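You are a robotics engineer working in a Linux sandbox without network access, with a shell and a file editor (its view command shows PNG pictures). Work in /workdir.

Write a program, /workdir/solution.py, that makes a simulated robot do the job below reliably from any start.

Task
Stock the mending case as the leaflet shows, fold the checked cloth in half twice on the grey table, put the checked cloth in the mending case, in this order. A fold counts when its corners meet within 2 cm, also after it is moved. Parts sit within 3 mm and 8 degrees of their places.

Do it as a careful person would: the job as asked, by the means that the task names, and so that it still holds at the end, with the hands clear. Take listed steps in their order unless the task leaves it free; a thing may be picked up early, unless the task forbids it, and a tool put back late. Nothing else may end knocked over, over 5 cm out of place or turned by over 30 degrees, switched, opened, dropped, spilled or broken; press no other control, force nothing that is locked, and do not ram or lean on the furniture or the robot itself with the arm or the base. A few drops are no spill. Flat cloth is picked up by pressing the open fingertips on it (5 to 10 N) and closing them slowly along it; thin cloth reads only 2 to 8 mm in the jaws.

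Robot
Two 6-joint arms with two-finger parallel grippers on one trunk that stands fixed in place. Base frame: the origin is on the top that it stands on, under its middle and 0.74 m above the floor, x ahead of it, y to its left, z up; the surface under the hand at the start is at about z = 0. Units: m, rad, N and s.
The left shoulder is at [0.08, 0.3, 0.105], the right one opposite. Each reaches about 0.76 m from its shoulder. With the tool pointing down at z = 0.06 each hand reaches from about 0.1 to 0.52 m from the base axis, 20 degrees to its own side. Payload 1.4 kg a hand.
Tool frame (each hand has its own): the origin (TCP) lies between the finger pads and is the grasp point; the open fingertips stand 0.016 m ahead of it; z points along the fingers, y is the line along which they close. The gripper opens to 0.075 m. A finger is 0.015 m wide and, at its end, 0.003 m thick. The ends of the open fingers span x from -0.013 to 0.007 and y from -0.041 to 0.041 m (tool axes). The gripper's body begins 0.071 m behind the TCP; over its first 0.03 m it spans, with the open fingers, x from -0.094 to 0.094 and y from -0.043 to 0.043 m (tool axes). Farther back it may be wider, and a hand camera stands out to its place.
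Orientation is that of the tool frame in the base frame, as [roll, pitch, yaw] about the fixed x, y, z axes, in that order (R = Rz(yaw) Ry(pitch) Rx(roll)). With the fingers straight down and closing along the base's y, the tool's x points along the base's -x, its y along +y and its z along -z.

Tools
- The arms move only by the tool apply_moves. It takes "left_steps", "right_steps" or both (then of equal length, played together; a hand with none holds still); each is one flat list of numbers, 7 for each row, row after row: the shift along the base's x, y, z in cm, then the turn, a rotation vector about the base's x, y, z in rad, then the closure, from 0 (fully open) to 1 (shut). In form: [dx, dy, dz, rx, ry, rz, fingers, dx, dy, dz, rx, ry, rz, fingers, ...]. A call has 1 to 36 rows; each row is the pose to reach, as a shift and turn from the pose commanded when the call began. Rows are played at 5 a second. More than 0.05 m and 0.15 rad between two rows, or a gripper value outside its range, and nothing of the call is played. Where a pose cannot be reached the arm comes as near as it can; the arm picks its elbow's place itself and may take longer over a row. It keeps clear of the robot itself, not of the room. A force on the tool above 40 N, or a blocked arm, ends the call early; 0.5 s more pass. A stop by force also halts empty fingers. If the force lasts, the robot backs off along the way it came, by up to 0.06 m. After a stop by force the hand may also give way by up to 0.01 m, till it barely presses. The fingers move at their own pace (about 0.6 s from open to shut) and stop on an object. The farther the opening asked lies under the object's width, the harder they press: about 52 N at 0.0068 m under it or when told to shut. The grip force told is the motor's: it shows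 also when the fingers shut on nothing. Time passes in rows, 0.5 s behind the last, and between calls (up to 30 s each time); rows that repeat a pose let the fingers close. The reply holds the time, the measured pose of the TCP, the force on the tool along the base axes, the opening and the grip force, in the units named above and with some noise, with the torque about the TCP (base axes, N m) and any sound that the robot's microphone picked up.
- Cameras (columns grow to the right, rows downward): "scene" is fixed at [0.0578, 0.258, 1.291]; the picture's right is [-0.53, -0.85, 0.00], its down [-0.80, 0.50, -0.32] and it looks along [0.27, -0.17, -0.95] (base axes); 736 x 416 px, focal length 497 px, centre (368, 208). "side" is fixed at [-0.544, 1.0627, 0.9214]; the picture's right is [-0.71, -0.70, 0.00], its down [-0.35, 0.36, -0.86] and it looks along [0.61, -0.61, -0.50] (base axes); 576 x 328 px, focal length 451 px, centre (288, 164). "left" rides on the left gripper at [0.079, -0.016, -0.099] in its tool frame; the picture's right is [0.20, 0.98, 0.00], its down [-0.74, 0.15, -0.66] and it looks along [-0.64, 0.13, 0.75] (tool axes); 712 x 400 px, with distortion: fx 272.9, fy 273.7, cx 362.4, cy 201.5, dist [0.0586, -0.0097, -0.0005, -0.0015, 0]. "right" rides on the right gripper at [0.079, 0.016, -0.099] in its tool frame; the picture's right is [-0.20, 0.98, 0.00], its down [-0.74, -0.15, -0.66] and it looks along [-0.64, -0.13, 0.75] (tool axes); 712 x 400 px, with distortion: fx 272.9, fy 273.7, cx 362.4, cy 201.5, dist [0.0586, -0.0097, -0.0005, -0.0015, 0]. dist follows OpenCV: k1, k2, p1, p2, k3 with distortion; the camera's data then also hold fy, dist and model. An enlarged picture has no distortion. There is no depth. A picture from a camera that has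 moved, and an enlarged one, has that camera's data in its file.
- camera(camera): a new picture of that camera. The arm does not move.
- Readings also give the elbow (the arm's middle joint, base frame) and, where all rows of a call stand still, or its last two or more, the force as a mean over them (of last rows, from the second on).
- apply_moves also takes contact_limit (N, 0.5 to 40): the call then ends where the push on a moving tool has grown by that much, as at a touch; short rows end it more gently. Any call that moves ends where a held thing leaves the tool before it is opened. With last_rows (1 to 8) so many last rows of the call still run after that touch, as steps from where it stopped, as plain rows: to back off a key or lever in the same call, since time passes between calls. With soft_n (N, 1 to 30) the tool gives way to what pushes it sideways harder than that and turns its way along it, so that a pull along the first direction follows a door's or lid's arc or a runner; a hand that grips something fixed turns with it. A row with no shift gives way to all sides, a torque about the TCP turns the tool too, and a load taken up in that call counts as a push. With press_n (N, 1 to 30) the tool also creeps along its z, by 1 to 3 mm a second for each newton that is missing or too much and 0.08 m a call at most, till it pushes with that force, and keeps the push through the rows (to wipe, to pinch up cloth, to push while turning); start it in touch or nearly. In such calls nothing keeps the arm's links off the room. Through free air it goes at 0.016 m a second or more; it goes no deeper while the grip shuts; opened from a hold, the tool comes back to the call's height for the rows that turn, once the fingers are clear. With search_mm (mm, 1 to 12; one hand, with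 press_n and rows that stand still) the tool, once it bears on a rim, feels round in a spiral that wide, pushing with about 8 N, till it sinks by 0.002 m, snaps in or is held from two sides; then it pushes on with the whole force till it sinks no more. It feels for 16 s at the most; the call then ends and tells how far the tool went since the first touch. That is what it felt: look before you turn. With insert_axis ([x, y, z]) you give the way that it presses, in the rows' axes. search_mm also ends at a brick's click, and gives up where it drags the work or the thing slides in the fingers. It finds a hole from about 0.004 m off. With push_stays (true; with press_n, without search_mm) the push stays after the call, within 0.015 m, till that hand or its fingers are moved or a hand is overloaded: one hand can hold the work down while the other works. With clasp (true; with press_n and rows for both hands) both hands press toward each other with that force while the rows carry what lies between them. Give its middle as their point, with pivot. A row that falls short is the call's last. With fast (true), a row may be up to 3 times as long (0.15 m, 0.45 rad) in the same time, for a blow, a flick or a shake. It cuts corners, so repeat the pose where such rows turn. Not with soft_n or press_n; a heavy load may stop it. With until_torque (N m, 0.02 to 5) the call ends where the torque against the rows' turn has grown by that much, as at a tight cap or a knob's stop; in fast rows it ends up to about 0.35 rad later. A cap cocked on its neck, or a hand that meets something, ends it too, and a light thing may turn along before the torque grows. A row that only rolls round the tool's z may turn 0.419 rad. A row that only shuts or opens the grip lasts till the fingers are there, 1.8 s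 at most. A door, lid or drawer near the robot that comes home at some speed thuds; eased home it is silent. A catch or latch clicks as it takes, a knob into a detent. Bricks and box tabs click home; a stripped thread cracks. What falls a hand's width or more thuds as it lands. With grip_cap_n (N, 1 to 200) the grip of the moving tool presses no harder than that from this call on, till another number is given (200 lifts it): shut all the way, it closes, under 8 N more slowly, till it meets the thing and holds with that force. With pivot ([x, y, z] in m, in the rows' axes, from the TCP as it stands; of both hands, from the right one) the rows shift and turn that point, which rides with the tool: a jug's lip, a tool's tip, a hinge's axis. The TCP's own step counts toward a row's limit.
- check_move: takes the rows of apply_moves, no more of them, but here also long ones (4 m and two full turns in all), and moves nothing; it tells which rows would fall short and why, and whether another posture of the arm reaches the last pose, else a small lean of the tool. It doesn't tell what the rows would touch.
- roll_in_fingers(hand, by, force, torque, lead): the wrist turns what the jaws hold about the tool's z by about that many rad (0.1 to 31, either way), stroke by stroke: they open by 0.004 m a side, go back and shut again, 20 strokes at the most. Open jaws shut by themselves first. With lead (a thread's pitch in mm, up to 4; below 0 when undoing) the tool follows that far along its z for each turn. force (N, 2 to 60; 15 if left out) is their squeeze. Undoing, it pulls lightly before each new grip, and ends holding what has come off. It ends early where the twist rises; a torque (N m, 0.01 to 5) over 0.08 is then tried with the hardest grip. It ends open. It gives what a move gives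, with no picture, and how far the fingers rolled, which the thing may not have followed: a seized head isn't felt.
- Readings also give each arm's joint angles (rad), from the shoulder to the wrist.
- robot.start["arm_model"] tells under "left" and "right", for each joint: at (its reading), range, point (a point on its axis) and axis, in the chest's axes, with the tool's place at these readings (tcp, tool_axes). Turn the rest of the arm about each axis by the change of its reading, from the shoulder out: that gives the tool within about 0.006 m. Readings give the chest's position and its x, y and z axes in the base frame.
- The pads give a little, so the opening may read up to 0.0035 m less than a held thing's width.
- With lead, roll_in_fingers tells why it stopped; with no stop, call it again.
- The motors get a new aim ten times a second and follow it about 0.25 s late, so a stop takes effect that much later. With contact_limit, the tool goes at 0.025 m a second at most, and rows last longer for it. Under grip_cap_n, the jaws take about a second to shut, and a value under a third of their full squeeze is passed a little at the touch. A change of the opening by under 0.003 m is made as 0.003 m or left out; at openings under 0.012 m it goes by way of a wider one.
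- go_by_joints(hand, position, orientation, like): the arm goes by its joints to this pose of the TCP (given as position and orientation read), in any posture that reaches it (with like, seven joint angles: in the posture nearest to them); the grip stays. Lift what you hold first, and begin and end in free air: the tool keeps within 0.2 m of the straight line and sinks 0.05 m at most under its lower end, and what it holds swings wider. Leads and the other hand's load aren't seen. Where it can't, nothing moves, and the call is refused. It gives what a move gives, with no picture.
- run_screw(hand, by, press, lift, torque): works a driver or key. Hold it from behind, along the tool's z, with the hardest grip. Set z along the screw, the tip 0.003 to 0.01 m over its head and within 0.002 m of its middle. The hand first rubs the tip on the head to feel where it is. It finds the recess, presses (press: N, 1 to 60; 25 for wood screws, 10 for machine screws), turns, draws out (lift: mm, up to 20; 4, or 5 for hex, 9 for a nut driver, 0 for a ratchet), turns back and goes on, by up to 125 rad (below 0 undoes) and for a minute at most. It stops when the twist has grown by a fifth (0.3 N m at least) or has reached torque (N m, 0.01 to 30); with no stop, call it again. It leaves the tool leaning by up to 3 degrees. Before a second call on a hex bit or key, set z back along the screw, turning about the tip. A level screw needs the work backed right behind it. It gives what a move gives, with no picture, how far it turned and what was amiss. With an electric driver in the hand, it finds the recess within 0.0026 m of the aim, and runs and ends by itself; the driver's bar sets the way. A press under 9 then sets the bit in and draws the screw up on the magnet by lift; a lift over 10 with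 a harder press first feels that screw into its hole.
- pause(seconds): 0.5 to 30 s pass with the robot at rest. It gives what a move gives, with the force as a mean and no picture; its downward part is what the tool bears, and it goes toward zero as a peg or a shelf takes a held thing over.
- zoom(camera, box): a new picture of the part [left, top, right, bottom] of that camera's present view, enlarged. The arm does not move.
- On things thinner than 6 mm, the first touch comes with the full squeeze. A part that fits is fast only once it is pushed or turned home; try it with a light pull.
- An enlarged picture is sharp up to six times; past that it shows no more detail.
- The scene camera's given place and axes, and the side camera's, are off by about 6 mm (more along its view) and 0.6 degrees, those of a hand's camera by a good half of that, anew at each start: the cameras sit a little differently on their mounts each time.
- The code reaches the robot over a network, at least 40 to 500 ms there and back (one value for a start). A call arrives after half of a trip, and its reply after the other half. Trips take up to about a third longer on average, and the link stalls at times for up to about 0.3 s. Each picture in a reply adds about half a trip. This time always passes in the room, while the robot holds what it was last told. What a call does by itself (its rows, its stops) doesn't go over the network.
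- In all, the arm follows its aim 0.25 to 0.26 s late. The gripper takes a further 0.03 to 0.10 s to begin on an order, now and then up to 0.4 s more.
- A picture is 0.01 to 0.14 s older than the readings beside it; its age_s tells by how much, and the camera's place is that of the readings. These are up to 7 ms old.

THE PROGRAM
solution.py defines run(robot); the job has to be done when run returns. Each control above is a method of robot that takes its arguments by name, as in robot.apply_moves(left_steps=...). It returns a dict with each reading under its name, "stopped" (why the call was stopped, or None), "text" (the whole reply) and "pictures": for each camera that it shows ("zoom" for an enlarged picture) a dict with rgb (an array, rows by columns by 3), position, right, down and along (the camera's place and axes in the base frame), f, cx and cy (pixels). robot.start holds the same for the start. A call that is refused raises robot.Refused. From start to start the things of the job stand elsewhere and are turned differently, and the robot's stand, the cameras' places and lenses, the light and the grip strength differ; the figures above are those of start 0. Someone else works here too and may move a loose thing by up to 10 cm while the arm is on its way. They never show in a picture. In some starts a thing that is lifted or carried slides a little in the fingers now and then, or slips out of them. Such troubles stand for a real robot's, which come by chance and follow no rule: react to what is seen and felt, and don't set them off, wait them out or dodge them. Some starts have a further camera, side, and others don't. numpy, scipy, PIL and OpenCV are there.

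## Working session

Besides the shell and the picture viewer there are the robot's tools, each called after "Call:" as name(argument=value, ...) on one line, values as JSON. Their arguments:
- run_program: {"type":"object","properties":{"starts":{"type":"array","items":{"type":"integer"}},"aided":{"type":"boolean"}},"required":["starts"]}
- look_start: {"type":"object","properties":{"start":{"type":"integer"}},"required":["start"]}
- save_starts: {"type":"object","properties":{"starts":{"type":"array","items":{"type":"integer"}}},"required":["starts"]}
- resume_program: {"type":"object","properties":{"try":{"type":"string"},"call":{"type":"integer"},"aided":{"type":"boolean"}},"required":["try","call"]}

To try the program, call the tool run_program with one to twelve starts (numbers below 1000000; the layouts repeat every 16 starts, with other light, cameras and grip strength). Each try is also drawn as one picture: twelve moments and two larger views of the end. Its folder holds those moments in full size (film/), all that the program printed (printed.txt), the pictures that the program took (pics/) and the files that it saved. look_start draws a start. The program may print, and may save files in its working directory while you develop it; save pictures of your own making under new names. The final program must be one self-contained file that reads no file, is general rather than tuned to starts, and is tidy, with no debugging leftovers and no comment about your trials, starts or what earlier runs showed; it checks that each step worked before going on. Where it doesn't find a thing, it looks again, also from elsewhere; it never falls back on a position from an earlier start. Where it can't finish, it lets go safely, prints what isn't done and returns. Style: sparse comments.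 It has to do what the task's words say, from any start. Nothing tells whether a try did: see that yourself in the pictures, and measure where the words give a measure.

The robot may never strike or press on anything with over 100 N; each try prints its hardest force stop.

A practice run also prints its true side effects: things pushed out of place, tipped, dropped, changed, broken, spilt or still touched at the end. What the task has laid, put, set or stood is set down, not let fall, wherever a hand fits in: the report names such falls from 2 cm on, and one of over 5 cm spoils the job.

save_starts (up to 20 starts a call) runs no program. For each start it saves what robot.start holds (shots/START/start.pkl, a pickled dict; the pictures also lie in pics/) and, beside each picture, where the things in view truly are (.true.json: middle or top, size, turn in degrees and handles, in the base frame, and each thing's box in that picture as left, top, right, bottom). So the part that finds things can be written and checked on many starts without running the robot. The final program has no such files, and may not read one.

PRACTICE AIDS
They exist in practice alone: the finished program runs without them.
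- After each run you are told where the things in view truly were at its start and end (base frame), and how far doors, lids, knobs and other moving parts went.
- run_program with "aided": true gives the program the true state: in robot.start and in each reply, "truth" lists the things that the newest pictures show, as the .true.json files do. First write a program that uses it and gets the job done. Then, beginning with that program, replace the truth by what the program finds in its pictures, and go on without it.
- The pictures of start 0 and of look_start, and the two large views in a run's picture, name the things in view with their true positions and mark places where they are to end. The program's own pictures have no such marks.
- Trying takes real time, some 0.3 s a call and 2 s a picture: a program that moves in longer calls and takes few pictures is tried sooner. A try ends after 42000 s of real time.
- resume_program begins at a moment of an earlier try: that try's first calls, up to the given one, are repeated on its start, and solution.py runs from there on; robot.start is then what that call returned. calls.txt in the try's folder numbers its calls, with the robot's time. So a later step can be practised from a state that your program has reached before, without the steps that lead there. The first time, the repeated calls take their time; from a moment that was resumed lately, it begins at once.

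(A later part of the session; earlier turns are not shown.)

```bash
cd /workdir && cat src/8_run.py && cat x/c22.py && cat src/dev_hooks.py && cat g1
```

```text
# ----------------------------------------------------------------- the job

def run(robot):
    rig = Rig(robot)
    ahead, faults = ['stock the case', 'fold the cloth twice', 'put the cloth in the case'], []
    try:
        learn_room(rig)
        faults += Stocker(rig).stock_all()
        ahead.pop(0)
        folder = Folder(rig)
        save_state(folder, rig, 'stocked')  #D
        for step in (folder.fold_twice, folder.stow):
            folder.persist(step)
            ahead.pop(0)
        if folder.sheet.folds(.025, .85) != 2:
            faults.append('the corners of the folded cloth may not meet within 2 cm')
    except Trouble as trouble:
        faults.append(f'{", ".join(ahead)} ({trouble})')
    dev('END', faults)  #D
    print('Not done: ' + '; '.join(faults) if faults else 'Done.')

def run(robot):
  try:
    n,rig=ready(robot); T.update(now=1,room=1,mid=1); T.update(VAR.get(n,{})); dev('VAR',VAR.get(n)); virtual_parts(rig); f=Folder(rig)
    f.persist(f.fold_twice); f.persist(lambda: f.square_corners(rig.left, -X - Y)); save_state(f, rig, 'square'); f.persist(f.stow); dev('G TRAY'); T.update(crimps=(.007,)); f.persist(lambda: f.square_corners(rig.right, Y - X))
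  except Exception as e: dev('CRASH',repr(e),[(x.name,x.lineno) for x in traceback.extract_tb(e.__traceback__)])


import pickle, time, sys, traceback
np.set_printoptions(precision=4, suppress=True, linewidth=250)
D = dict(n=0, clock=0, truth=[], log=None, views=None, nv=0, all={})
def dev(*a, level=1):
    if D['log'] is None: D['log'] = open('log.txt', 'w')
    def f(x):
        if isinstance(x, (np.ndarray, float, np.floating)): return np.round(np.asarray(x, float), 1 if np.nanmax(np.abs(x), initial=0) > 3.2 else 4)
        return x
    if level <= 2: print(f"{D['n']} {D['clock']:.0f}s", ' ' * (level - 1) * 3, *map(f, a), file=D['log'], flush=True)
def keep(view, camera):
    if D['views'] is None: D['views'] = open('views.pkl', 'wb')
    rig = camera.rig; arm = getattr(rig, camera.name) if camera.name != 'scene' else None
    who = [f.name for f in traceback.extract_stack()[-7:-2] if f.name not in ('look', 'take')]
    view.number = D['nv']; D['nv'] += 1
    pickle.dump(dict(n=D['n'], camera=camera.name, focal=view.focal, centre=view.centre, frame=view.frame, cast=view.cast, screens=view.screens, truth=D['truth'], who=who,
                     case=rig.room.case, table=rig.room.table, leaflet=rig.room.leaflet, tool=arm and arm.tool, mount=arm and arm.mount, gap=arm and arm.gap, read=arm and arm.read_joints(),
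                     held=arm and arm.held and (arm.held.name, arm.held.foot, arm.held.axis), parts=[(p.name, p.foot, p.axis, p.known) for p in rig.room.parts]), D['views']); D['views'].flush()
    dev('view', view.number, camera.name, who[-1], level=2)
def note_call(rig, control, arguments, reply):
    D['n'] += 1; D['clock'] = reply.get('clock', D['clock'])
    if control in ('zoom', 'camera'): D['truth'] = reply.get('truth', []); rig.room.case is not None and true_corners(rig)
    if control == 'apply_moves':
        extra = [l for l in reply['text'].split('\n') if not l.startswith(('left_', 'right_', 'clock', 'chest', 'truth')) and 'joints allow' not in l]
        opts = {k: v for k, v in arguments.items() if 'steps' not in k}
        for h in ('left', 'right'):
            if h + '_steps' in arguments:
                dev('move', h[0], len(arguments[h + '_steps']) // 7, opts or '', place(getattr(rig, h).tool) * 1000, 'F', reply[h + '_contact_force'], 'gap', reply[h + '_finger_gap'], reply[h + '_finger_force'], *extra, level=1 if extra and not opts else 2)
def save_state(obj, rig, tag):
    robot, rig.robot = rig.robot, None
    def plain(o, memo={}):
        return o
    class P(pickle.Pickler):
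        def persistent_id(self, o):
            return o.__name__ if isinstance(o, type) and globals().get(o.__name__) is o and o.__module__ == Rig.__module__ else None
    with open(f'state_{tag}.pkl', 'wb') as f: P(f).dump(obj)
    rig.robot = robot; dev('STATE', tag)
def load_state(data):
    import io
    class U(pickle.Unpickler):
        def persistent_load(self, name): return globals()[name]
    return U(io.BytesIO(data)).load()
def resume(robot):
    robot.start = {**robot.start, **robot.pause(seconds=.5)} if 'left_position' not in robot.start else robot.start
    st = min(map(load_state, globals().get('STATES') or [STATE]), key=lambda s: sum(norm(np.array(getattr(s, 'rig', s).reading[k]) - robot.start[k]) for k in ('left_position', 'right_position')) + .01 * abs(getattr(s, 'rig', s).reading['clock'] - robot.start['clock'])); rig = getattr(st, 'rig', st); rig.robot = robot; rig.call('pause', seconds=.5)
    for a in rig.arms:
        a.opening = a.gap if a.read('finger_force') < 3 else 0
        if norm(place(a.aim) - place(a.read_pose)) > .012: a.retake_aim()
    return st, rig
def dev_cloth(tag):
    for c in D['truth']:
        if c['name'] == 'checked cloth':
            C = np.array(c['own_corners']) * 1000; d = np.sort(norm(C[:, None] - C)[np.triu_indices(4, 1)]); d = d[d < 120]
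            show = lambda v: ','.join(str(int(round(x))) for x in v)
            if len(d) == 2:
                text = ' '.join(f'{i}{j}:{show(C[j, :2] - C[i, :2])} z{show(C[[i, j], 2])}' for i in range(4) for j in range(i + 1, 4) if norm(C[i] - C[j]) < 120)
            elif len(d) == 6: text = f'@{show(C[:, :2].mean(0))} ' + ' '.join(f'{i}:{show(C[i] - C[0])}' for i in (3, 2, 1))
            else: text = ' '.join(map(show, C))
            dev('cloth', tag, '|', text, '| max', int(d.max(initial=0)), c['top_z'], c['lies_open'])
def true_corners(rig):
    for c in D['truth']:
        if c['name'] == 'mending case' and 'top' in c: D['tcase'] = np.array([c['top'][0] - .18, c['top'][1], 0])
    for c in D['truth']:
        if c['name'] == 'checked cloth' and 'tcase' in D: return apply(rig.room.case, np.array(c['own_corners']) - D['tcase'])
def dev_corner(arm, corner):
    C = true_corners(arm.rig)
    if corner is None: dev('corner', arm.side, None)
    elif C is not None:
        e = (C - corner) * 1000; dev('corner', arm.side[0], traceback.extract_stack()[-3].name, *[f'{i}:{x[0]:.0f},{x[1]:.0f},{x[2]:.0f}' for i, x in enumerate(e) if norm(x) < 45])
def dev_held(arms):
    C = true_corners(arms[0].rig)
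    if C is not None: dev('held', *[f'{a.side[0]}{i}:{x[0]:.0f},{x[1]:.0f},{x[2]:.0f}' for a in arms for i, x in enumerate(apply(inverse(a.tool), C) * 1000) if norm(x) < 70], 'gaps', *[a.gap * 1000 for a in arms])
def dev_now(rig, tag):
    if T.get('now'): rig.call('camera', camera='scene'); C = true_corners(rig); dev('now', tag, *[f'{x[0]:.0f},{x[1]:.0f},{x[2]:.0f}' for x in C * 1000], '|', *[f'{x[0]:.0f},{x[1]:.0f},{x[2]:.0f}' for a in rig.arms for x in [tip(a.tool) * 1000]])
def dev_room(arm, tools):
    if not T.get('room'): return
    j = backward(arm.root, np.array(tools)); hand = np.vstack([finger_balls(arm.gap), HAND_BALLS * arm.mirror]); sets = (*LINK_BALLS, hand)
    pts = np.concatenate([apply(f, b[:, :3]) for f, b in zip(links(arm.root, j), sets)], 1)
    d = arm.room.distance(pts) - np.vstack(sets)[:, 3]; own = self_clearance(arm.side, j, hand).min(); m = np.minimum(j - LOWER, UPPER - j).min()
    if d.min() < .012 or own < .012 or m < .02: dev('TIGHT', arm.side[0], [f.name for f in traceback.extract_stack()[-6:-2]], round(d.min() * 1000), pts.reshape(-1, 3)[d.argmin()].round(2), 'own', round(own * 1000), 'range', round(m, 2))
def virtual_parts(rig):
    rig.room.parts = [Part(n, apply(rig.room.case, [*SEATS[n][:2], SEATS[n][3]])) for n in ORDER]
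def dev_look(arms):
    if T.get('look'): [arm.look() for arm in arms]
def dev_drop(st):
    arm = st.arm; name = arm.held.name
    if name not in T.get('drop', {}): return
    share = T['drop'].pop(name); x, y, top, bottom = SEATS[name]
    def follow(tools, *a, **k):
        del arm.follow; arm.follow(tools[:max(1, int(share * len(tools)))])
    arm.follow = follow
    try: arm.go_to_any(shifted(st.standing_poses(st.seat(name))[0], (top - bottom + .016) * Z))
    except Trouble: arm.__dict__.pop('follow', 0)
    if T.get('tilt'):
        for lean in (.7, .5, .3):
            t = shifted(arm.goal @ pose(0 * Z, rot(-lean * Y)), .005 * Z)
            if arm.clearance([t], held=arm.held)[0] > .003: arm.glide(t); break
    arm.follow([arm.goal] * 4, [arm.held.shape.width + .02] * 4); arm.opening = 0
    dev('DROP', arm.held.moved(arm.tool)); arm.opening = arm.gap; raise Trouble('dropped')
Arm.halted = False
def dev_step(fold):
    fold.rig.look(fold.corners[fold.rig.right] + grid([-.06, .19], [-.05, .2], [0])); [arm.look() for arm in fold.arms]
def dev_top(rig, outline, corner, score, margins):
    C = true_corners(rig); f = lambda v: ','.join('%d' % round(x * 1000) for x in v)
    if C is None: return dev('G s%.2f' % score, 'm', f(margins))
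    R = (C - C[1:3].mean(0)) @ outline[:3, :3]
    dev('G', f'0:{f(R[0])} 3:{f(R[3])}', 'M%.0f' % (norm(C[:, None] - C).max() * 1000), 's%.2f' % score, 'e' + f(((corner - C[0]) @ outline[:3, :3])[:2]), 'm' + f(margins))
for r in runs/$1*; do echo "== ${r#runs/} $(grep VAR $r/log.txt | cut -d' ' -f5-| tr -d "'")"; grep -E ' (G|STOP|CRASH|TROUBLE) ' $r/log.txt | cut -d' ' -f5- | sed 's/ 1:[-0-9,]*//' | tr '\n' ';' | cut -c1-${2:-400}; done
```

```bash
cd /workdir && sed -n 280,405p src/7_cloth.py
```

```text
        self.settle(short, .007)
        dev_now(self.rig, 'down'); dev_look(self.arms)  #D
        gaps = np.array([.008, .02, .035, .05, .05])
        self.rig.play({arm: ([self.tool(arm, short - .85 * gap, .008, 0, gap) for gap in gaps], gaps) for arm in self.arms})
        dev_now(self.rig, 'wide'); dev_look(self.arms)  #D
        self.go((short - .044, .04, 0, .05), step=.008)
        dev_now(self.rig, 'open'); dev_look(self.arms)  #D
        self.go(*[(short - .007, .04)] * 2, opening=0)
        self.settle(short - .007, .022)
        self.rig.play({arm: ([arm.pressing(self.tool(arm, short - .014 + height / 3, height), force) for height, force in
                              ((.016, 0), (.012, 1), (.008, 2), (.004, 3), (.002, 4), (.002, 4), (.002, 0), (.01, 0))], None) for arm in self.arms})
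        dev_now(self.rig, 'flat')  #D
        self.leave()
        return Sheet(pose(np.mean([*self.corners.values()], 0) - CLOTH / 4 * X), [CLOTH / 2, CLOTH])


class SecondFold(Fold):
    """The far end is turned over onto the near one. The right hand has the corners, the left one the first fold."""
    LAYERS, INSETS, SPLAYS, STRETCH = 2, (.028, .029), (.6, .55), .005
    TILT, HALF, LANDING = .35, .164, -.028

    def tool(self, arm, onward, height, tilt=0., opening=0.):
        return super().tool(arm, onward, height, tilt * (T['roll'] if arm is self.rig.right and tilt > 0 else 1), opening)

    def see_corners(self, arms, toward, reach=.03):
        """The raised first fold looks nearer than it is, so its corner is put at the known width."""
        super().see_corners(arms, toward, reach)
        left, right = self.arms
        if left in arms:
            width = (self.corners[left] - self.corners[right]) @ self.inward(right)
            dev('NOTE width', width * 1000)  #D
            self.corners[left] = self.corners[left] + (CLOTH / 2 - width) * self.inward(right)

    def track_lying_end(self, reach=.03):
        """Follow the lying end, which the pull drags along and turns a little."""
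        (left, right), before = self.arms, dict(self.corners)
        self.see_corners([right], -1, reach)
        turn = rot((before[right] - self.corners[right])[1] / CLOTH * Z)
        self.onward = turn @ self.onward
        self.corners[left] = self.corners[right] + turn @ (before[left] - before[right])

    def roll_to_middle(self):
        """Pull level until the new fold has rolled to the middle; it moves half as far as the hands."""
        right, onward = self.rig.right, self.LANDING - .028
        for share in (.55, 1):
            self.settle(onward, .021, self.TILT)
            before = self.corners[right]
            with suppress(Trouble):
                self.track_lying_end()
            onward += (before - self.corners[right]) @ self.onward
            guess = self.corners[right] - T['half'] * self.onward + .005 * Z
            crease = find_corner([self.rig.look(guess + grid([-.12, .12], [-.12, .12], [0]))], guess, self.onward, self.inward(right))
            goal = self.LANDING if crease is None else onward + 2.1 * (guess - crease) @ self.onward
            dev('NOTE roll', onward * 1000, crease is not None and (guess - crease) @ self.onward * 1000, goal * 1000)  #D
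            goal = np.clip(.75 * goal + .25 * self.LANDING, self.LANDING - .02, self.LANDING + .006)
            onward += max(goal - onward, 0) * share
        self.settle(onward, .02, self.TILT)
        return onward

    def make(self, beside):
        self.take_up()
        self.go((.05, .08))
        self.square_up(beside + [.28, .16, 0])
        self.splays = dict(zip(self.arms, (.68, .44)))
        dev_now(self.rig, 'lift'); dev_look(self.arms)  #D
        self.go((-.14, .17, .3), (-.18, .17, .5))
        self.go((-.14, .11, .4))
        self.go((-.085, .05, self.TILT))
        dev_now(self.rig, 'low')  #D
        self.track_lying_end(.05)
        self.insets = dict(zip(self.arms, np.add(self.INSETS, [-.003, .003])))
        dev_held(self.arms)  #D
        self.go((self.LANDING - .042, .03, self.TILT))
        onward = self.roll_to_middle()
        self.settle(onward, .01, self.TILT)
        dev_now(self.rig, 'down'); dev_step(self)  #D
        self.stroke_open(onward)
        self.leave()
        return Sheet(pose(self.corners[self.rig.right] + CLOTH / 4 * (X + Y)), [CLOTH / 2, CLOTH / 2])

    def stroke_open(self, onward):
        """Let go of the pinched ridge, which now lies folded back, and stroke it flat."""
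        gaps = np.array([.008, .014, .02, .02])
        self.rig.play({arm: ([self.tool(arm, onward + gap / 2, .01, self.TILT, -gap) for gap in gaps], gaps) for arm in self.arms})
        dev_now(self.rig, 'wide')  #D
        self.go((onward + .022, .02, self.TILT, -.02), (onward + .035, .05, .2, -.02), step=.006)
        dev_now(self.rig, 'open'); dev_step(self)  #D
        left, right = self.arms
        self.insets = {left: .022, right: T['first']}
        self.stroke(onward - .02, 1, .066)
        dev_step(self)  #D
        self.leave()
        self.see_corners([right], -1)
        right.stand_aside(self.corners[right] + grid(span(.12, .04), span(.12, .04), [0]))
        self.arms, self.corners[left], self.insets[left], self.splays[left], along = [left], self.corners[right], 0, .1, self.onward
        for angle in T['fan']:
            self.onward = rot(angle * Z) @ along
            left.travel(self.tool(left, -.07, .05))
            self.stroke(-.058, 1, .072)


TOW_PATH = [(.11, -.015, 0), (0, 0, 0), (-.055, .018, 0), (-.102, -.008, 0), (-.106, -.055, 0), (-.086, -.095, 0)]


def astride(corner, lean, inward, height, gap):
    """The pose over a corner with the inner fingertip at this place and the outer one a little lower."""
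    turn = rot(-.003 / max(gap + .003, .024) * Y)
    return corner @ at_tip([inward, 0, height] - gap / 2 * turn @ X, turn @ hand_down(-PI / 2, lean))


class Folder:
    """Folds the cloth and lays it in the case."""

    def __init__(self, rig):
        self.rig, self.room, self.failures = rig, rig.room, 0
        self.sheet = self.stripes = self.peak = None
        self.tray = self.room.case @ pose(TRAY_MIDDLE, rot(PI / 2 * Z))
        self.beside = max(self.tray[1, 3] + .15, .55 * self.tray[1, 3] + .08) * Y

    def survey(self):
        """See all of the cloth, with a hand camera too where the scene camera's sight is blocked."""
        rig = self.rig
        area = self.sheet.points(.04) if self.sheet else self.room.free_spots(.05)
        direction, views = self.sheet.frame[:3, 0] if self.sheet else X, []
        for attempt in range(5):
            if attempt < 2:
```

```bash
cd /workdir && ./g1 146 700; cat t70.py; ls runs/146_start13 runs/146_start13/pics | head -80
```

```text
== 146_start0 None
0:3,2,13 3:3,2,10 M14 s0.84 e0,-5 m9,-3;0:3,-2,14 3:2,3,11 M15 s0.84 e-2,-2 m6,1;0:0,-5,13 3:1,1,6 M14 s0.73 e0,-3 m13,-2;TRAY;0:5,-2,13 3:6,4,6 M15 s0.72 e0,-3 m7,1;0:4,-3,13 3:3,4,5 M15 s0.64 e-1,-2 m11,-1;
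== 146_start109 None
0:-9,7,14 3:-13,3,5 M21 s0.86 e-2,-4 m-1,4;0:-7,10,12 3:-13,5,9 M20 s0.78 e-2,-3 m2,7;0:-9,7,10 3:-13,3,6 M19 s0.82 e-1,-4 m2,2;TRAY;0:-8,7,15 3:-12,5,8 M21 s0.82 e-2,-1 m1,5;0:-8,7,13 3:-12,3,6 M20 s0.82 e-3,0 m1,6;
== 146_start125 None
0:5,-5,10 3:-2,-3,8 M14 s0.83 e1,-3 m13,-1;0:3,-7,10 3:-4,-4,8 M14 s0.86 e-1,-3 m8,0;0:-2,-13,4 3:-4,-5,2 M16 s0.87 e0,-1 m6,0;0:0,-9,3 3:-3,-2,1 M11 s0.80 e-2,-6 m6,0;TRAY;0:5,-5,4 3:-1,3,3 M13 s0.81 e-2,-2 m12,-3;0:4,-4,5 3:-1,2,3 M12 s0.84 e-3,-2 m7,-3;0:2,-6,6 3:-3,3,2 M12 s0.72 e-1,0 m15,-4;
== 146_start13 None
0:-4,6,10 3:-22,6,2 M28 s0.75 e-1,-3 m12,4;0:-4,7,11 3:-21,10,3 M28 s0.81 e-2,-5 m10,2;0:-7,4,9 3:-22,8,2 M29 s0.75 e1,-2 m15,-1;0:-10,1,5 3:-23,9,1 M30 s0.75 e-1,-3 m11,-3;TRAY;0:-4,0,7 3:-20,9,6 M29 s0.76 e-1,-2 m11,0;0:-8,-3,5 3:-21,10,4 M30 s0.82 e0,-2 m10,-4;
== 146_start2 None
0:12,-3,12 3:2,-2,12 M19 s0.81 e-3,-4 m16,-4;0:9,-2,16 3:0,-2,11 M20 s0.79 e-3,-5 m15,-2;0:6,-2,15 3:-1,-3,9 M18 s0.85 e-5,-6 m5,0;0:2,-10,9 3:-1,-3,5 M15 s0.81 e0,-1 m12,-2;0:1,-9,2 3:0,-5,1 M11 s0.83 e-4,-5 m6,1;TRAY;0:9,-8,4 3:5,-2,2 M15 s0.79 e-2,-3 m14,-2;0:5,-8,7 3:2,-3,3 M13 s0.82 e-2,-3 m12,-2;0:5,-8,8 3:2,-4,1 M13 s0.83 e-1,-3 m12,-2;0:6,-7,6 3:1,-4,1 M12 s0.83 e-3,-1 m9,1;0:6,-7,6 3:1,-2,1 M13 s0.69 e-2,-2 m18,-1;
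== 146_start29 None
0:2,5,7 3:-6,1,12 M16 s0.79 e-2,-2 m8,10;0:0,4,7 3:-7,-1,10 M15 s0.77 e-2,-1 m8,10;0:-3,3,6 3:-9,-2,10 M17 s0.77 e-2,-1 m7,10;TRAY;0:11,8,8 3:2,4,14 M17 s0.75 e-2,-4 m14,9;0:7,7,9 3:1,2,13 M14 s0.80 e-2,-3 m9,8;0:9,6,7 3:2,2,13 M15 s0.75 e-2,-5 m12,7;
== 146_start45 None
0:-9,-2,11 3:-4,-3,7 M19 s0.91 e0,-4 m1,-2;0:-9,-3,9 3:-6,-3,5 M17 s0.79 e-2,-5 m5,-3;0:-9,-1,11 3:0,-3,0 M18 s0.74 e-1,-7 m1,-1;TRAY;0:-5,0,12 3:-1,-2,1 M17 s0.74 e1,-3 m7,2;0:-7,-3,8 3:-5,-2,0 M15 s0.78 e-1,-2 m6,-1;
== 146_start6 None
0:8,-11,6 3:15,-10,3 M25 s0.72 e2,-5 m11,7;0:8,-10,0 3:15,-10,1 M24 s0.69 e0,-8 m1,10;0:4,-12,0 3:16,-11,-2 M29 s0.63 e2,-15 m9,6;the fingers did not catch the folded cloth [('persist', 2432), ('stow', 2406), ('draw_in', 2378), ('pinch_peak', 2371)];TRAY;0:26,-1,5 3:28,4,3 M33 s0.57 e-4,17 m1,27;0:31,-20,15 3:31,4,7 M45 s0.57 e28,1 m45,-6;0:16,-14,37 3:16,12,23 M43 s0.64 e57,6 m40,3;0:11,-17,1 3:19,12,8 M31 s0.68 e36,6 m16,1;stopped in row 12 (right hand): the held thing left the tool; the commanded pose is now the measured one [('persist', 2432), ('<lambda>', 2589), ('square_corners', 2348), ('knead', 2333), ('follow', 1078), ('play', 1261)];0:16,-19,0 3:24,13,6 M33 s0.72 e7,6 m-6,-4;stoppe
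== 146_start61 None
0:13,-7,10 3:-2,2,8 M19 s0.85 e-1,-2 m13,0;0:6,-8,10 3:-3,3,8 M16 s0.90 e-2,-3 m4,1;0:5,-9,10 3:-3,3,6 M15 s0.82 e-1,-2 m9,0;0:8,-6,3 3:-3,4,4 M14 s0.81 e-7,-7 m6,-2;TRAY;0:8,-1,2 3:1,8,3 M12 s0.80 e-4,-4 m5,0;0:11,-3,0 3:4,10,3 M16 s0.77 e-4,-4 m9,1;
== 146_start77 None
0:1,-1,10 3:7,-2,10 M16 s0.82 e1,-4 m12,-4;0:1,-1,11 3:5,-3,12 M16 s0.78 e0,-6 m12,-6;0:2,-1,10 3:5,-4,11 M16 s0.78 e-1,-4 m12,-4;0:1,-1,11 3:5,-3,12 M16 s0.77 e0,-7 m11,-6;0:5,1,9 3:7,0,7 M13 s0.63 e27,-3 m37,5;0:3,2,7 3:6,-1,7 M13 s0.68 e-2,-8 m10,-4;TRAY;0:6,4,9 3:5,1,7 M15 s0.72 e-2,-6 m11,0;0:10,8,8 3:9,3,3 M19 s0.62 e-1,0 m16,9;
== 146_start9 None
0:3,2,11 3:-2,-3,12 M14 s0.83 e-3,-5 m5,1;0:1,0,9 3:-3,-4,8 M11 s0.79 e-2,-5 m6,0;0:0,-1,14 3:-2,-5,3 M15 s0.65 e-7,-6 m1,3;TRAY;0:1,-2,13 3:0,-2,4 M15 s0.76 e-2,-2 m4,1;0:0,-5,10 3:0,-2,2 M12 s0.71 e-2,-3 m8,-1;
== 146_start93 None
0:11,2,10 3:8,-9,10 M16 s0.75 e-1,-4 m12,9;0:9,3,10 3:6,-9,8 M14 s0.75 e-3,-4 m7,11;0:8,-1,10 3:8,-8,6 M14 s0.77 e0,-6 m11,4;0:5,-4,10 3:7,-9,6 M14 s0.78 e0,-5 m7,1;0:3,-9,7 3:8,-10,2 M14 s0.78 e-3,-7 m5,0;TRAY;0:11,-15,6 3:10,-10,1 M21 s0.72 e-1,-1 m11,-1;0:11,-16,7 3:9,-10,1 M22 s0.70 e-1,1 m11,-1;0:10,-16,8 3:8,-9,2 M22 s0.70 e-2,1 m12,-2;0:7,-17,6 3:7,-11,2 M20 s0.76 e-2,-2 m9,-5;0:10,-16,8 3:9,-8,0 M22 s0.68 e-5,23 m8,21;
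from devlib import *
import re,os
rows=[]
for d in sorted(os.listdir('runs')):
    if not re.fullmatch(sys.argv[1],d): continue
    V=runviews(d); tcase=truecase(int(d.split('start')[1])%16)
    cor=lambda m:apply(m['case']@inverse(tcase),[c for c in m['truth'] if 'own_corners' in c][0]['own_corners'])
    I=[i for i,m in enumerate(V) if m['camera']=='right' and 'track_lying_end' in m['who']][:1]+[i for i,m in enumerate(V) if m['camera']=='right' and 'dev_step' in m['who']][:2]+[i for i,m in enumerate(V) if m['camera']=='scene' and 'dev_step' in m['who']][1:2]+[len(V)-1]
    ims=[]
    for i in I:
        m=V[i]; v=load(m); C=cor(m); uv=v.project(C); sc=m['camera']=='scene'; c=v.project(C[1]+[.08,.08,0]) if sc else (uv[[0,3]].mean(0)); s=v.scale(C[0])*(.3 if sc else .1); W=340
        M=np.array([[W/s,0,W/2+40*(not sc)-c[0]*W/s],[0,W/s,140-c[1]*W/s]]); im=cv2.warpAffine(bgr(v),M,(W,280),flags=cv2.INTER_CUBIC); im=cv2.convertScaleAbs(im,alpha=1.2)
        for k,col in ((0,(0,0,255)),(3,(0,255,255)),(1,(0,255,0))): dots(im,M@np.r_[uv[k],1],col,2)
        cv2.putText(im,d[9:]+' z%.0f,%.0f'%(C[0,2]*1000,C[3,2]*1000),(3,12),0,.45,(0,255,255),1); ims.append(im)
    rows.append(np.hstack(ims))
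cv2.imwrite('v/a.png',np.vstack(rows))
runs/146_start13:
calls.txt
film
film.png
log.txt
pics
printed.txt
solution.py
state_fold1.pkl
state_fold2.pkl
state_ready1.pkl
state_ready2.pkl
state_slid.pkl
state_square.pkl
views.pkl

runs/146_start13/pics:
000_left.json
000_left.png
000_right.json
000_right.png
000_scene.json
000_scene.png
000_side.json
000_side.png
009_zoom.json
009_zoom.png
012_zoom.json
012_zoom.png
033_zoom.json
033_zoom.png
034_zoom.json
034_zoom.png
048_zoom.json
048_zoom.png
049_zoom.json
049_zoom.png
050_zoom.json
050_zoom.png
056_scene.json
056_scene.png
058_scene.json
058_scene.png
063_scene.json
063_scene.png
064_zoom.json
064_zoom.png
067_scene.json
067_scene.png
069_zoom.json
069_zoom.png
070_zoom.json
070_zoom.png
071_zoom.json
071_zoom.png
072_scene.json
072_scene.png
074_zoom.json
074_zoom.png
075_zoom.json
075_zoom.png
076_zoom.json
076_zoom.png
077_scene.json
077_scene.png
082_scene.json
082_scene.png
084_scene.json
084_scene.png
086_scene.json
086_scene.png
092_scene.json
092_scene.png
094_zoom.json
094_zoom.png
095_zoom.json
095_zoom.png
102_zoom.json
102_zoom.png
121_zoom.json
```

```bash
cd /workdir
for s in 13 109 6; do echo == $s; sed -n '/STATE ready2/,/STATE fold2/p' runs/146_start$s/log.txt | grep -vE ' (view|move) ' | cut -d' ' -f3- | cut -c1-150; done; cat f5.py
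```

```text
== 13
 STATE ready2
 corner l see_corners
 corner r see_corners 0:2,-1,1 3:-11,3,3
 NOTE width 157.6
 now pressed 465,-29,1 134,-46,1 127,-41,2 452,-28,3 | 434,113,2 449,-2,3
 now shut 443,-18,13 144,-42,1 138,-36,2 444,-12,28 | 427,110,3 439,1,4
 GAP 3.2 3.2
 now lift 418,-20,86 144,-42,1 139,-37,3 418,-14,101 | 399,107,78 414,1,79
 now low 364,3,57 270,-24,1 264,-19,2 360,10,70 | 364,130,52 365,22,48
 corner r see_corners 1:7,3,1 2:1,8,2
 held r0:14,-1,-1 r3:1,-2,-10 gaps 3.0 3.2
 corner r see_corners 1:8,3,1 2:-2,6,2
 NOTE roll -57.8 22.8 -10.0
 corner r see_corners 1:9,2,1 2:-1,4,2
 NOTE roll -40.1 11.0 -17.0
 now down 281,-7,24 263,-20,1 252,-17,1 275,-1,37 | 275,120,16 282,12,15
 now wide 282,-4,35 263,-20,1 252,-18,1 265,-2,42 | 273,122,14 279,10,14
 now open 269,-7,29 263,-20,1 252,-18,1 238,-10,3 | 250,122,52 254,6,48
 now open 271,-14,12 279,-20,1 269,-20,1 252,-16,4 | 271,127,52 281,18,48
 corner r see_corners 0:12,10,12 1:20,5,1 2:10,4,1 3:-7,8,4
 now open 275,-6,11 285,-12,1 274,-12,1 257,-8,3 | 279,2,47 489,-305,147
 cloth sheet [340.  80.] 0.11 [179. 178.] 0.88 | @267,0 3:-18,-2,-8 2:-1,-6,-10 1:10,-6,-10 | max 28 0.023 0.27
 STATE fold2
== 109
 STATE ready2
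 corner l see_corners
 corner r see_corners 0:3,-1,1 3:-9,-2,4
 NOTE width 147.4
 now pressed 469,-16,1 136,-40,1 132,-40,3 457,-18,2 | 438,124,3 448,10,2
 now shut 445,-12,1 147,-40,1 142,-40,3 446,-18,31 | 430,123,3 439,11,2
 GAP 3.0 3.2
 now lift 418,-11,71 147,-40,1 142,-40,3 417,-17,101 | 406,120,80 413,12,76
 now low 368,2,47 267,-28,1 262,-27,3 356,-2,74 | 366,135,53 364,24,48
 corner r see_corners 1:10,1,1 2:5,2,3
 held r0:21,-2,8 r3:12,0,-20 gaps 3.0 3.2
 corner r see_corners 1:12,0,1 2:3,-1,3
 NOTE roll -62.0 25.4 -8.6
 corner r see_corners 1:10,1,1 2:1,1,3
 NOTE roll -39.4 5.8 -27.3
 now down 282,-15,14 260,-27,1 251,-28,2 270,-19,41 | 269,119,15 278,8,14
 now wide 283,-17,24 260,-27,1 251,-28,2 265,-20,39 | 269,120,16 276,6,13
 now open 267,-18,22 260,-27,1 251,-29,2 243,-24,11 | 243,121,53 251,3,50
 now open 261,-20,17 273,-26,1 264,-29,2 256,-26,8 | 265,124,52 275,14,48
 corner r see_corners 0:2,8,17 1:14,2,1 2:5,-1,2 3:-3,2,8
 now open 265,-14,16 279,-18,1 270,-22,2 261,-18,6 | 279,-2,46 482,-294,144
 cloth sheet [344.  62.] 0.07 [169. 179.] 0.92 | @269,-18 3:-4,-4,-10 2:5,-8,-14 1:14,-4,-15 | max 20 0.021 0.28
 STATE fold2
== 6
 STATE ready2
 corner l see_corners
 corner r see_corners 0:3,0,1 3:-11,1,3
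 NOTE width 155.8
 TIGHT r ['fold', 'make', 'take_up', 'pinch'] 2 [ 0.42 -0.09  0.03] own 217 range 0.6
 now pressed 468,50,1 138,39,1 132,59,1 453,49,3 | 444,191,2 452,76,2
 TIGHT r ['make', 'take_up', 'pinch', 'squeeze'] 3 [ 0.42 -0.09  0.03] own 216 range 0.58
 now shut 446,59,15 150,41,2 140,58,1 444,49,14 | 437,190,2 442,80,3
 TIGHT r ['make', 'take_up', 'pinch', 'carry'] 8 [ 0.41 -0.08  0.03] own 217 range 0.62
 GAP 3.0 3.5
 now lift 418,60,87 152,40,2 142,56,1 413,49,85 | 410,188,79 416,81,78
 now low 363,96,60 277,72,2 265,86,1 356,86,57 | 363,225,52 366,114,48
 corner r see_corners 1:9,7,2 2:-3,21,1
 held r0:11,-1,-3 r3:20,6,-6 gaps 3.0 3.5
 corner r see_corners 1:8,7,2 2:-3,22,1
 NOTE roll -66.3 False -28.0
 corner r see_corners 1:9,5,2 2:-2,19,1
 NOTE roll -54.3 False -28.0
 now down 274,88,29 241,77,2 232,89,1 269,78,27 | 271,214,16 278,105,17
 now wide 272,77,32 241,77,1 232,89,1 262,76,27 | 268,216,15 277,104,16
 now open 251,73,18 241,77,1 230,87,1 251,73,7 | 245,217,53 250,100,47
 TIGHT r ['make', 'stroke_open', 'stroke', 'pin_and_open'] 12 [ 0.26 -0.03  0.07] own 141 range 0.74
 now open 259,73,8 254,79,1 243,88,1 264,75,3 | 265,220,54 277,113,44
 corner r see_corners 0:17,-3,8 1:12,3,1 2:1,12,1 3:22,-1,3
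 now open 258,77,7 255,83,1 245,91,1 265,78,4 | 263,102,48 463,-171,155
 cloth sheet [331. 160.] 0.05 [184. 190.] 0.89 | @262,80 3:7,1,-3 2:-14,14,-6 1:-3,6,-6 | max 24 0.024 0.28
 STATE fold2
import sys,os,re,numpy as np
R=[]
vec=lambda ws:np.array([[float(x) for x in w.split(',')] for w in ws if w!='|'])
for r in sorted(os.listdir('runs')):
    if not re.match(sys.argv[1],r) or not os.path.exists(f'runs/{r}/log.txt'): continue
    P=S=g=None
    for l in open(f'runs/{r}/log.txt'):
        w=l.split()[2:]
        if w[:2]==['now','pressed']: P=vec(w[2:])
        if w[:2]==['now','shut']: S=vec(w[2:])
        if w[:1]==['GAP'] and len(w)>2: g=w[2]
        if w[:1]==['cloth'] and '@' in l and P is not None and S is not None:
            m=re.search(r'@\S+ 3:(\S+) 2:(\S+) 1:(\S+) \| max (\d+)',l); d=vec(m.groups()[:3])
            if np.linalg.norm(P[0]-P[5])>80: break
            f=lambda v:','.join('%d'%x for x in v)
            R.append(((P[5]-P[0])[1],f"{r[:3]}/{r[9:]:3} in {f((P[5]-P[[0,3]])[:,1])} dp {f((P[[0,3]]-P[5])[:,0]+20)} g{g} shut0 {f((S[0]-S[5])[[0,2]])} 3 {f((S[3]-S[5])[[0,2]])} -> z {-d[2,2]:.0f},{d[0,2]-d[2,2]:.0f} sp {f(d[0,:2])} M{m[4]}")); break
for _,t in sorted(R): print(t)
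```

```bash
cd /workdir && python3 t70.py '146_start(13|109|6|93)'
```

```text
(no output)
```

View /workdir/v/a.png

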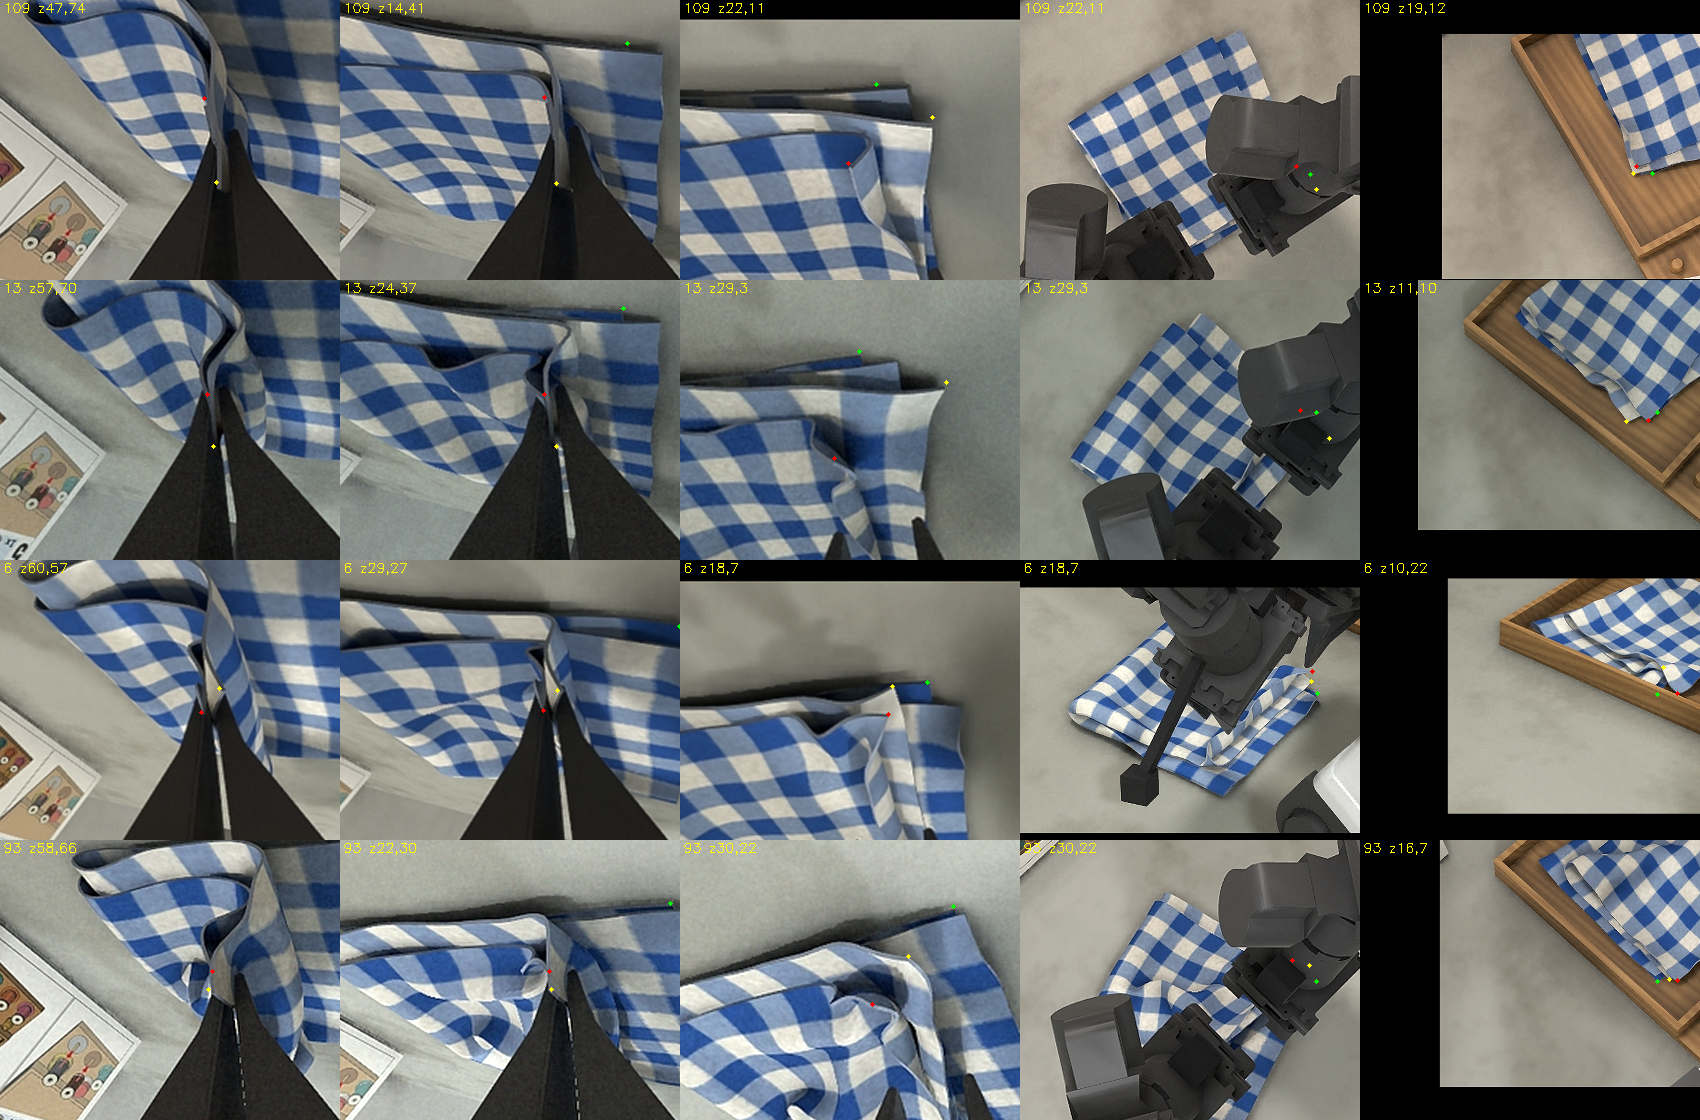

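```bash
cd /workdir && for r in runs/146* runs/145*; do echo "${r#runs/} $(sed -n '/STATE ready1/,/STATE ready2/p' $r/log.txt | grep ' cloth ' | sed 's/.*| 03/03/; s/| max.*//; s/ z[0-9]*,/ z/g' | tr '\n' '|')"; done; grep -n "def \|^class " src/5_robot.py
```

```text
146_start0 03:2,-15 z1 12:-8,-5 z3 |03:-12,-7 z2 12:-8,4 z3 |03:-13,-3 z2 12:-6,6 z3 |
146_start109 03:-2,-12 z4 12:0,-3 z3 |03:-12,-1 z4 12:-4,-1 z3 |
146_start125 03:0,-14 z3 12:-1,-7 z2 |03:-14,-1 z2 12:-6,1 z2 |
146_start13 03:-5,-13 z3 12:-6,-6 z2 |03:-13,4 z3 12:-7,5 z2 |
146_start2 03:0,-12 z3 12:-5,-5 z2 |03:-12,-1 z3 12:-6,4 z3 |
146_start29 03:2,-15 z1 12:-5,-7 z3 |03:-15,-3 z1 12:-8,5 z3 |
146_start45 03:-3,-15 z3 12:-8,-7 z2 |03:-15,1 z3 12:-8,7 z3 |
146_start6 03:-3,-14 z4 12:-20,-4 z1 |03:-12,-8 z4 12:-18,11 z1 |03:-14,1 z3 12:-8,20 z1 |03:-14,0 z3 12:-6,20 z1 |
146_start61 03:-6,-12 z4 12:-7,-5 z2 |03:-12,4 z4 12:-5,7 z2 |
146_start77 03:1,-13 z2 12:1,-4 z2 |03:-13,-3 z2 12:-4,-1 z3 |
146_start9 03:-1,-14 z4 12:-11,-8 z3 |03:-15,0 z4 12:-9,10 z3 |
146_start93 03:-2,-13 z3 12:-2,-5 z3 |03:-13,0 z3 12:-5,1 z3 |
145_start0 03:-11,-12 z3 12:-10,-5 z2 |03:-15,2 z3 12:-10,6 z3 |03:-13,8 z3 12:-7,9 z3 |
145_start109 03:1,-13 z2 12:1,-5 z2 |03:-13,-2 z3 12:-5,-2 z2 |
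145_start125 03:1,-14 z3 12:0,-5 z3 |03:-14,-1 z3 12:-6,-1 z3 |
145_start13 03:-5,-14 z4 12:-7,-7 z4 |03:-14,4 z4 12:-7,6 z4 |
145_start2 03:0,-13 z3 12:-3,-4 z2 |03:-13,-1 z3 12:-5,2 z2 |
145_start29 03:3,-13 z2 12:0,-5 z3 |03:-14,-3 z2 12:-5,0 z3 |
145_start45 03:-2,-15 z3 12:-9,-7 z2 |03:-15,-1 z3 12:-8,8 z3 |
145_start6 03:-2,-15 z3 12:-9,-7 z3 |03:-11,-9 z3 12:-12,2 z3 |03:-14,0 z3 12:-7,9 z3 |
145_start61 03:-5,-13 z4 12:-8,-6 z4 |03:-13,4 z4 12:-6,7 z4 |
145_start77 03:-1,-12 z4 12:-1,-4 z3 |03:-12,-1 z3 12:-5,1 z3 |
145_start9 03:-3,-13 z4 12:-3,-6 z2 |03:-13,0 z3 12:-6,1 z2 |
145_start93 03:-1,-11 z4 12:3,-3 z2 |03:-10,0 z3 12:-3,-3 z2 |
12:def picture_frame(picture):
17:def screened(points, eye, centres, radii):
24:class Camera:
25:    def __init__(self, rig, name):
32:    def pixels(self, local):
35:    def take(self, frame, screens, points=None):
48:class Arm:
51:    def __init__(self, rig, side):
62:    def read(self, key):
65:    def take_reading(self):
68:    def read_joints(self):
71:    def true_joints(self, read_pose):
76:    def joints(self):
80:    def tool(self):
84:    def goal(self):
88:    def gap(self):
92:    def other(self):
95:    def outward(self, point):
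98:    def reaches(self, tools, margin=.015):
101:    def aim_for(self, tools):
105:    def look(self, points=None):
116:    def bulk(self, joints):
122:    def apart(self, joints, other_joints):
126:    def clearance(self, tools, gap=None, held=None, without=None, alone=False):
148:    def sweep(self, stops):
159:    def raised(self, tool, height):
166:    def ways(self, start, end):
175:    def travel(self, end, margin=.014):
190:    def steps(self, aims, openings):
198:    def follow(self, tools, openings=None, **options):
201:    def glide(self, end, step=.015, **options):
204:    def withdraw(self, distance=.055):
210:    def quiver(self, tools, strengths):
215:    def settle(self, end, step=.015):
219:    def pressing(self, tool, force):
225:    def leaning(self, tools):
234:    def set_opening(self, opening, rows=2, **options):
239:    def retake_aim(self):
246:    def viewpoints(self, target, distances, count=400, margin=.02):
256:    def sees(self, tools, points):
262:    def effort(self, tools):
265:    def gets_to(self, tool):
276:    def go_to_any(self, tools):
280:    def stand_aside(self, points):
293:    def calibrate(self, sightings):
298:        def model(unknown):
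301:        def misses(shares):
311:def strides(way, step, turn):
316:def paced(way):
327:class Rig:
330:    def __init__(self, robot):
336:    def call(self, control, **arguments):
349:    def allows(self, ways):
359:    def play(self, plans, **options):
384:    def carry(self, ways, step=.012, opening=None):
393:    def look(self, points=None):
402:def varied(arm, tools, seen):
409:def calibrate_on_case(arm, centre):
434:def learn_room(rig):
438:    def find_furniture(view):
```

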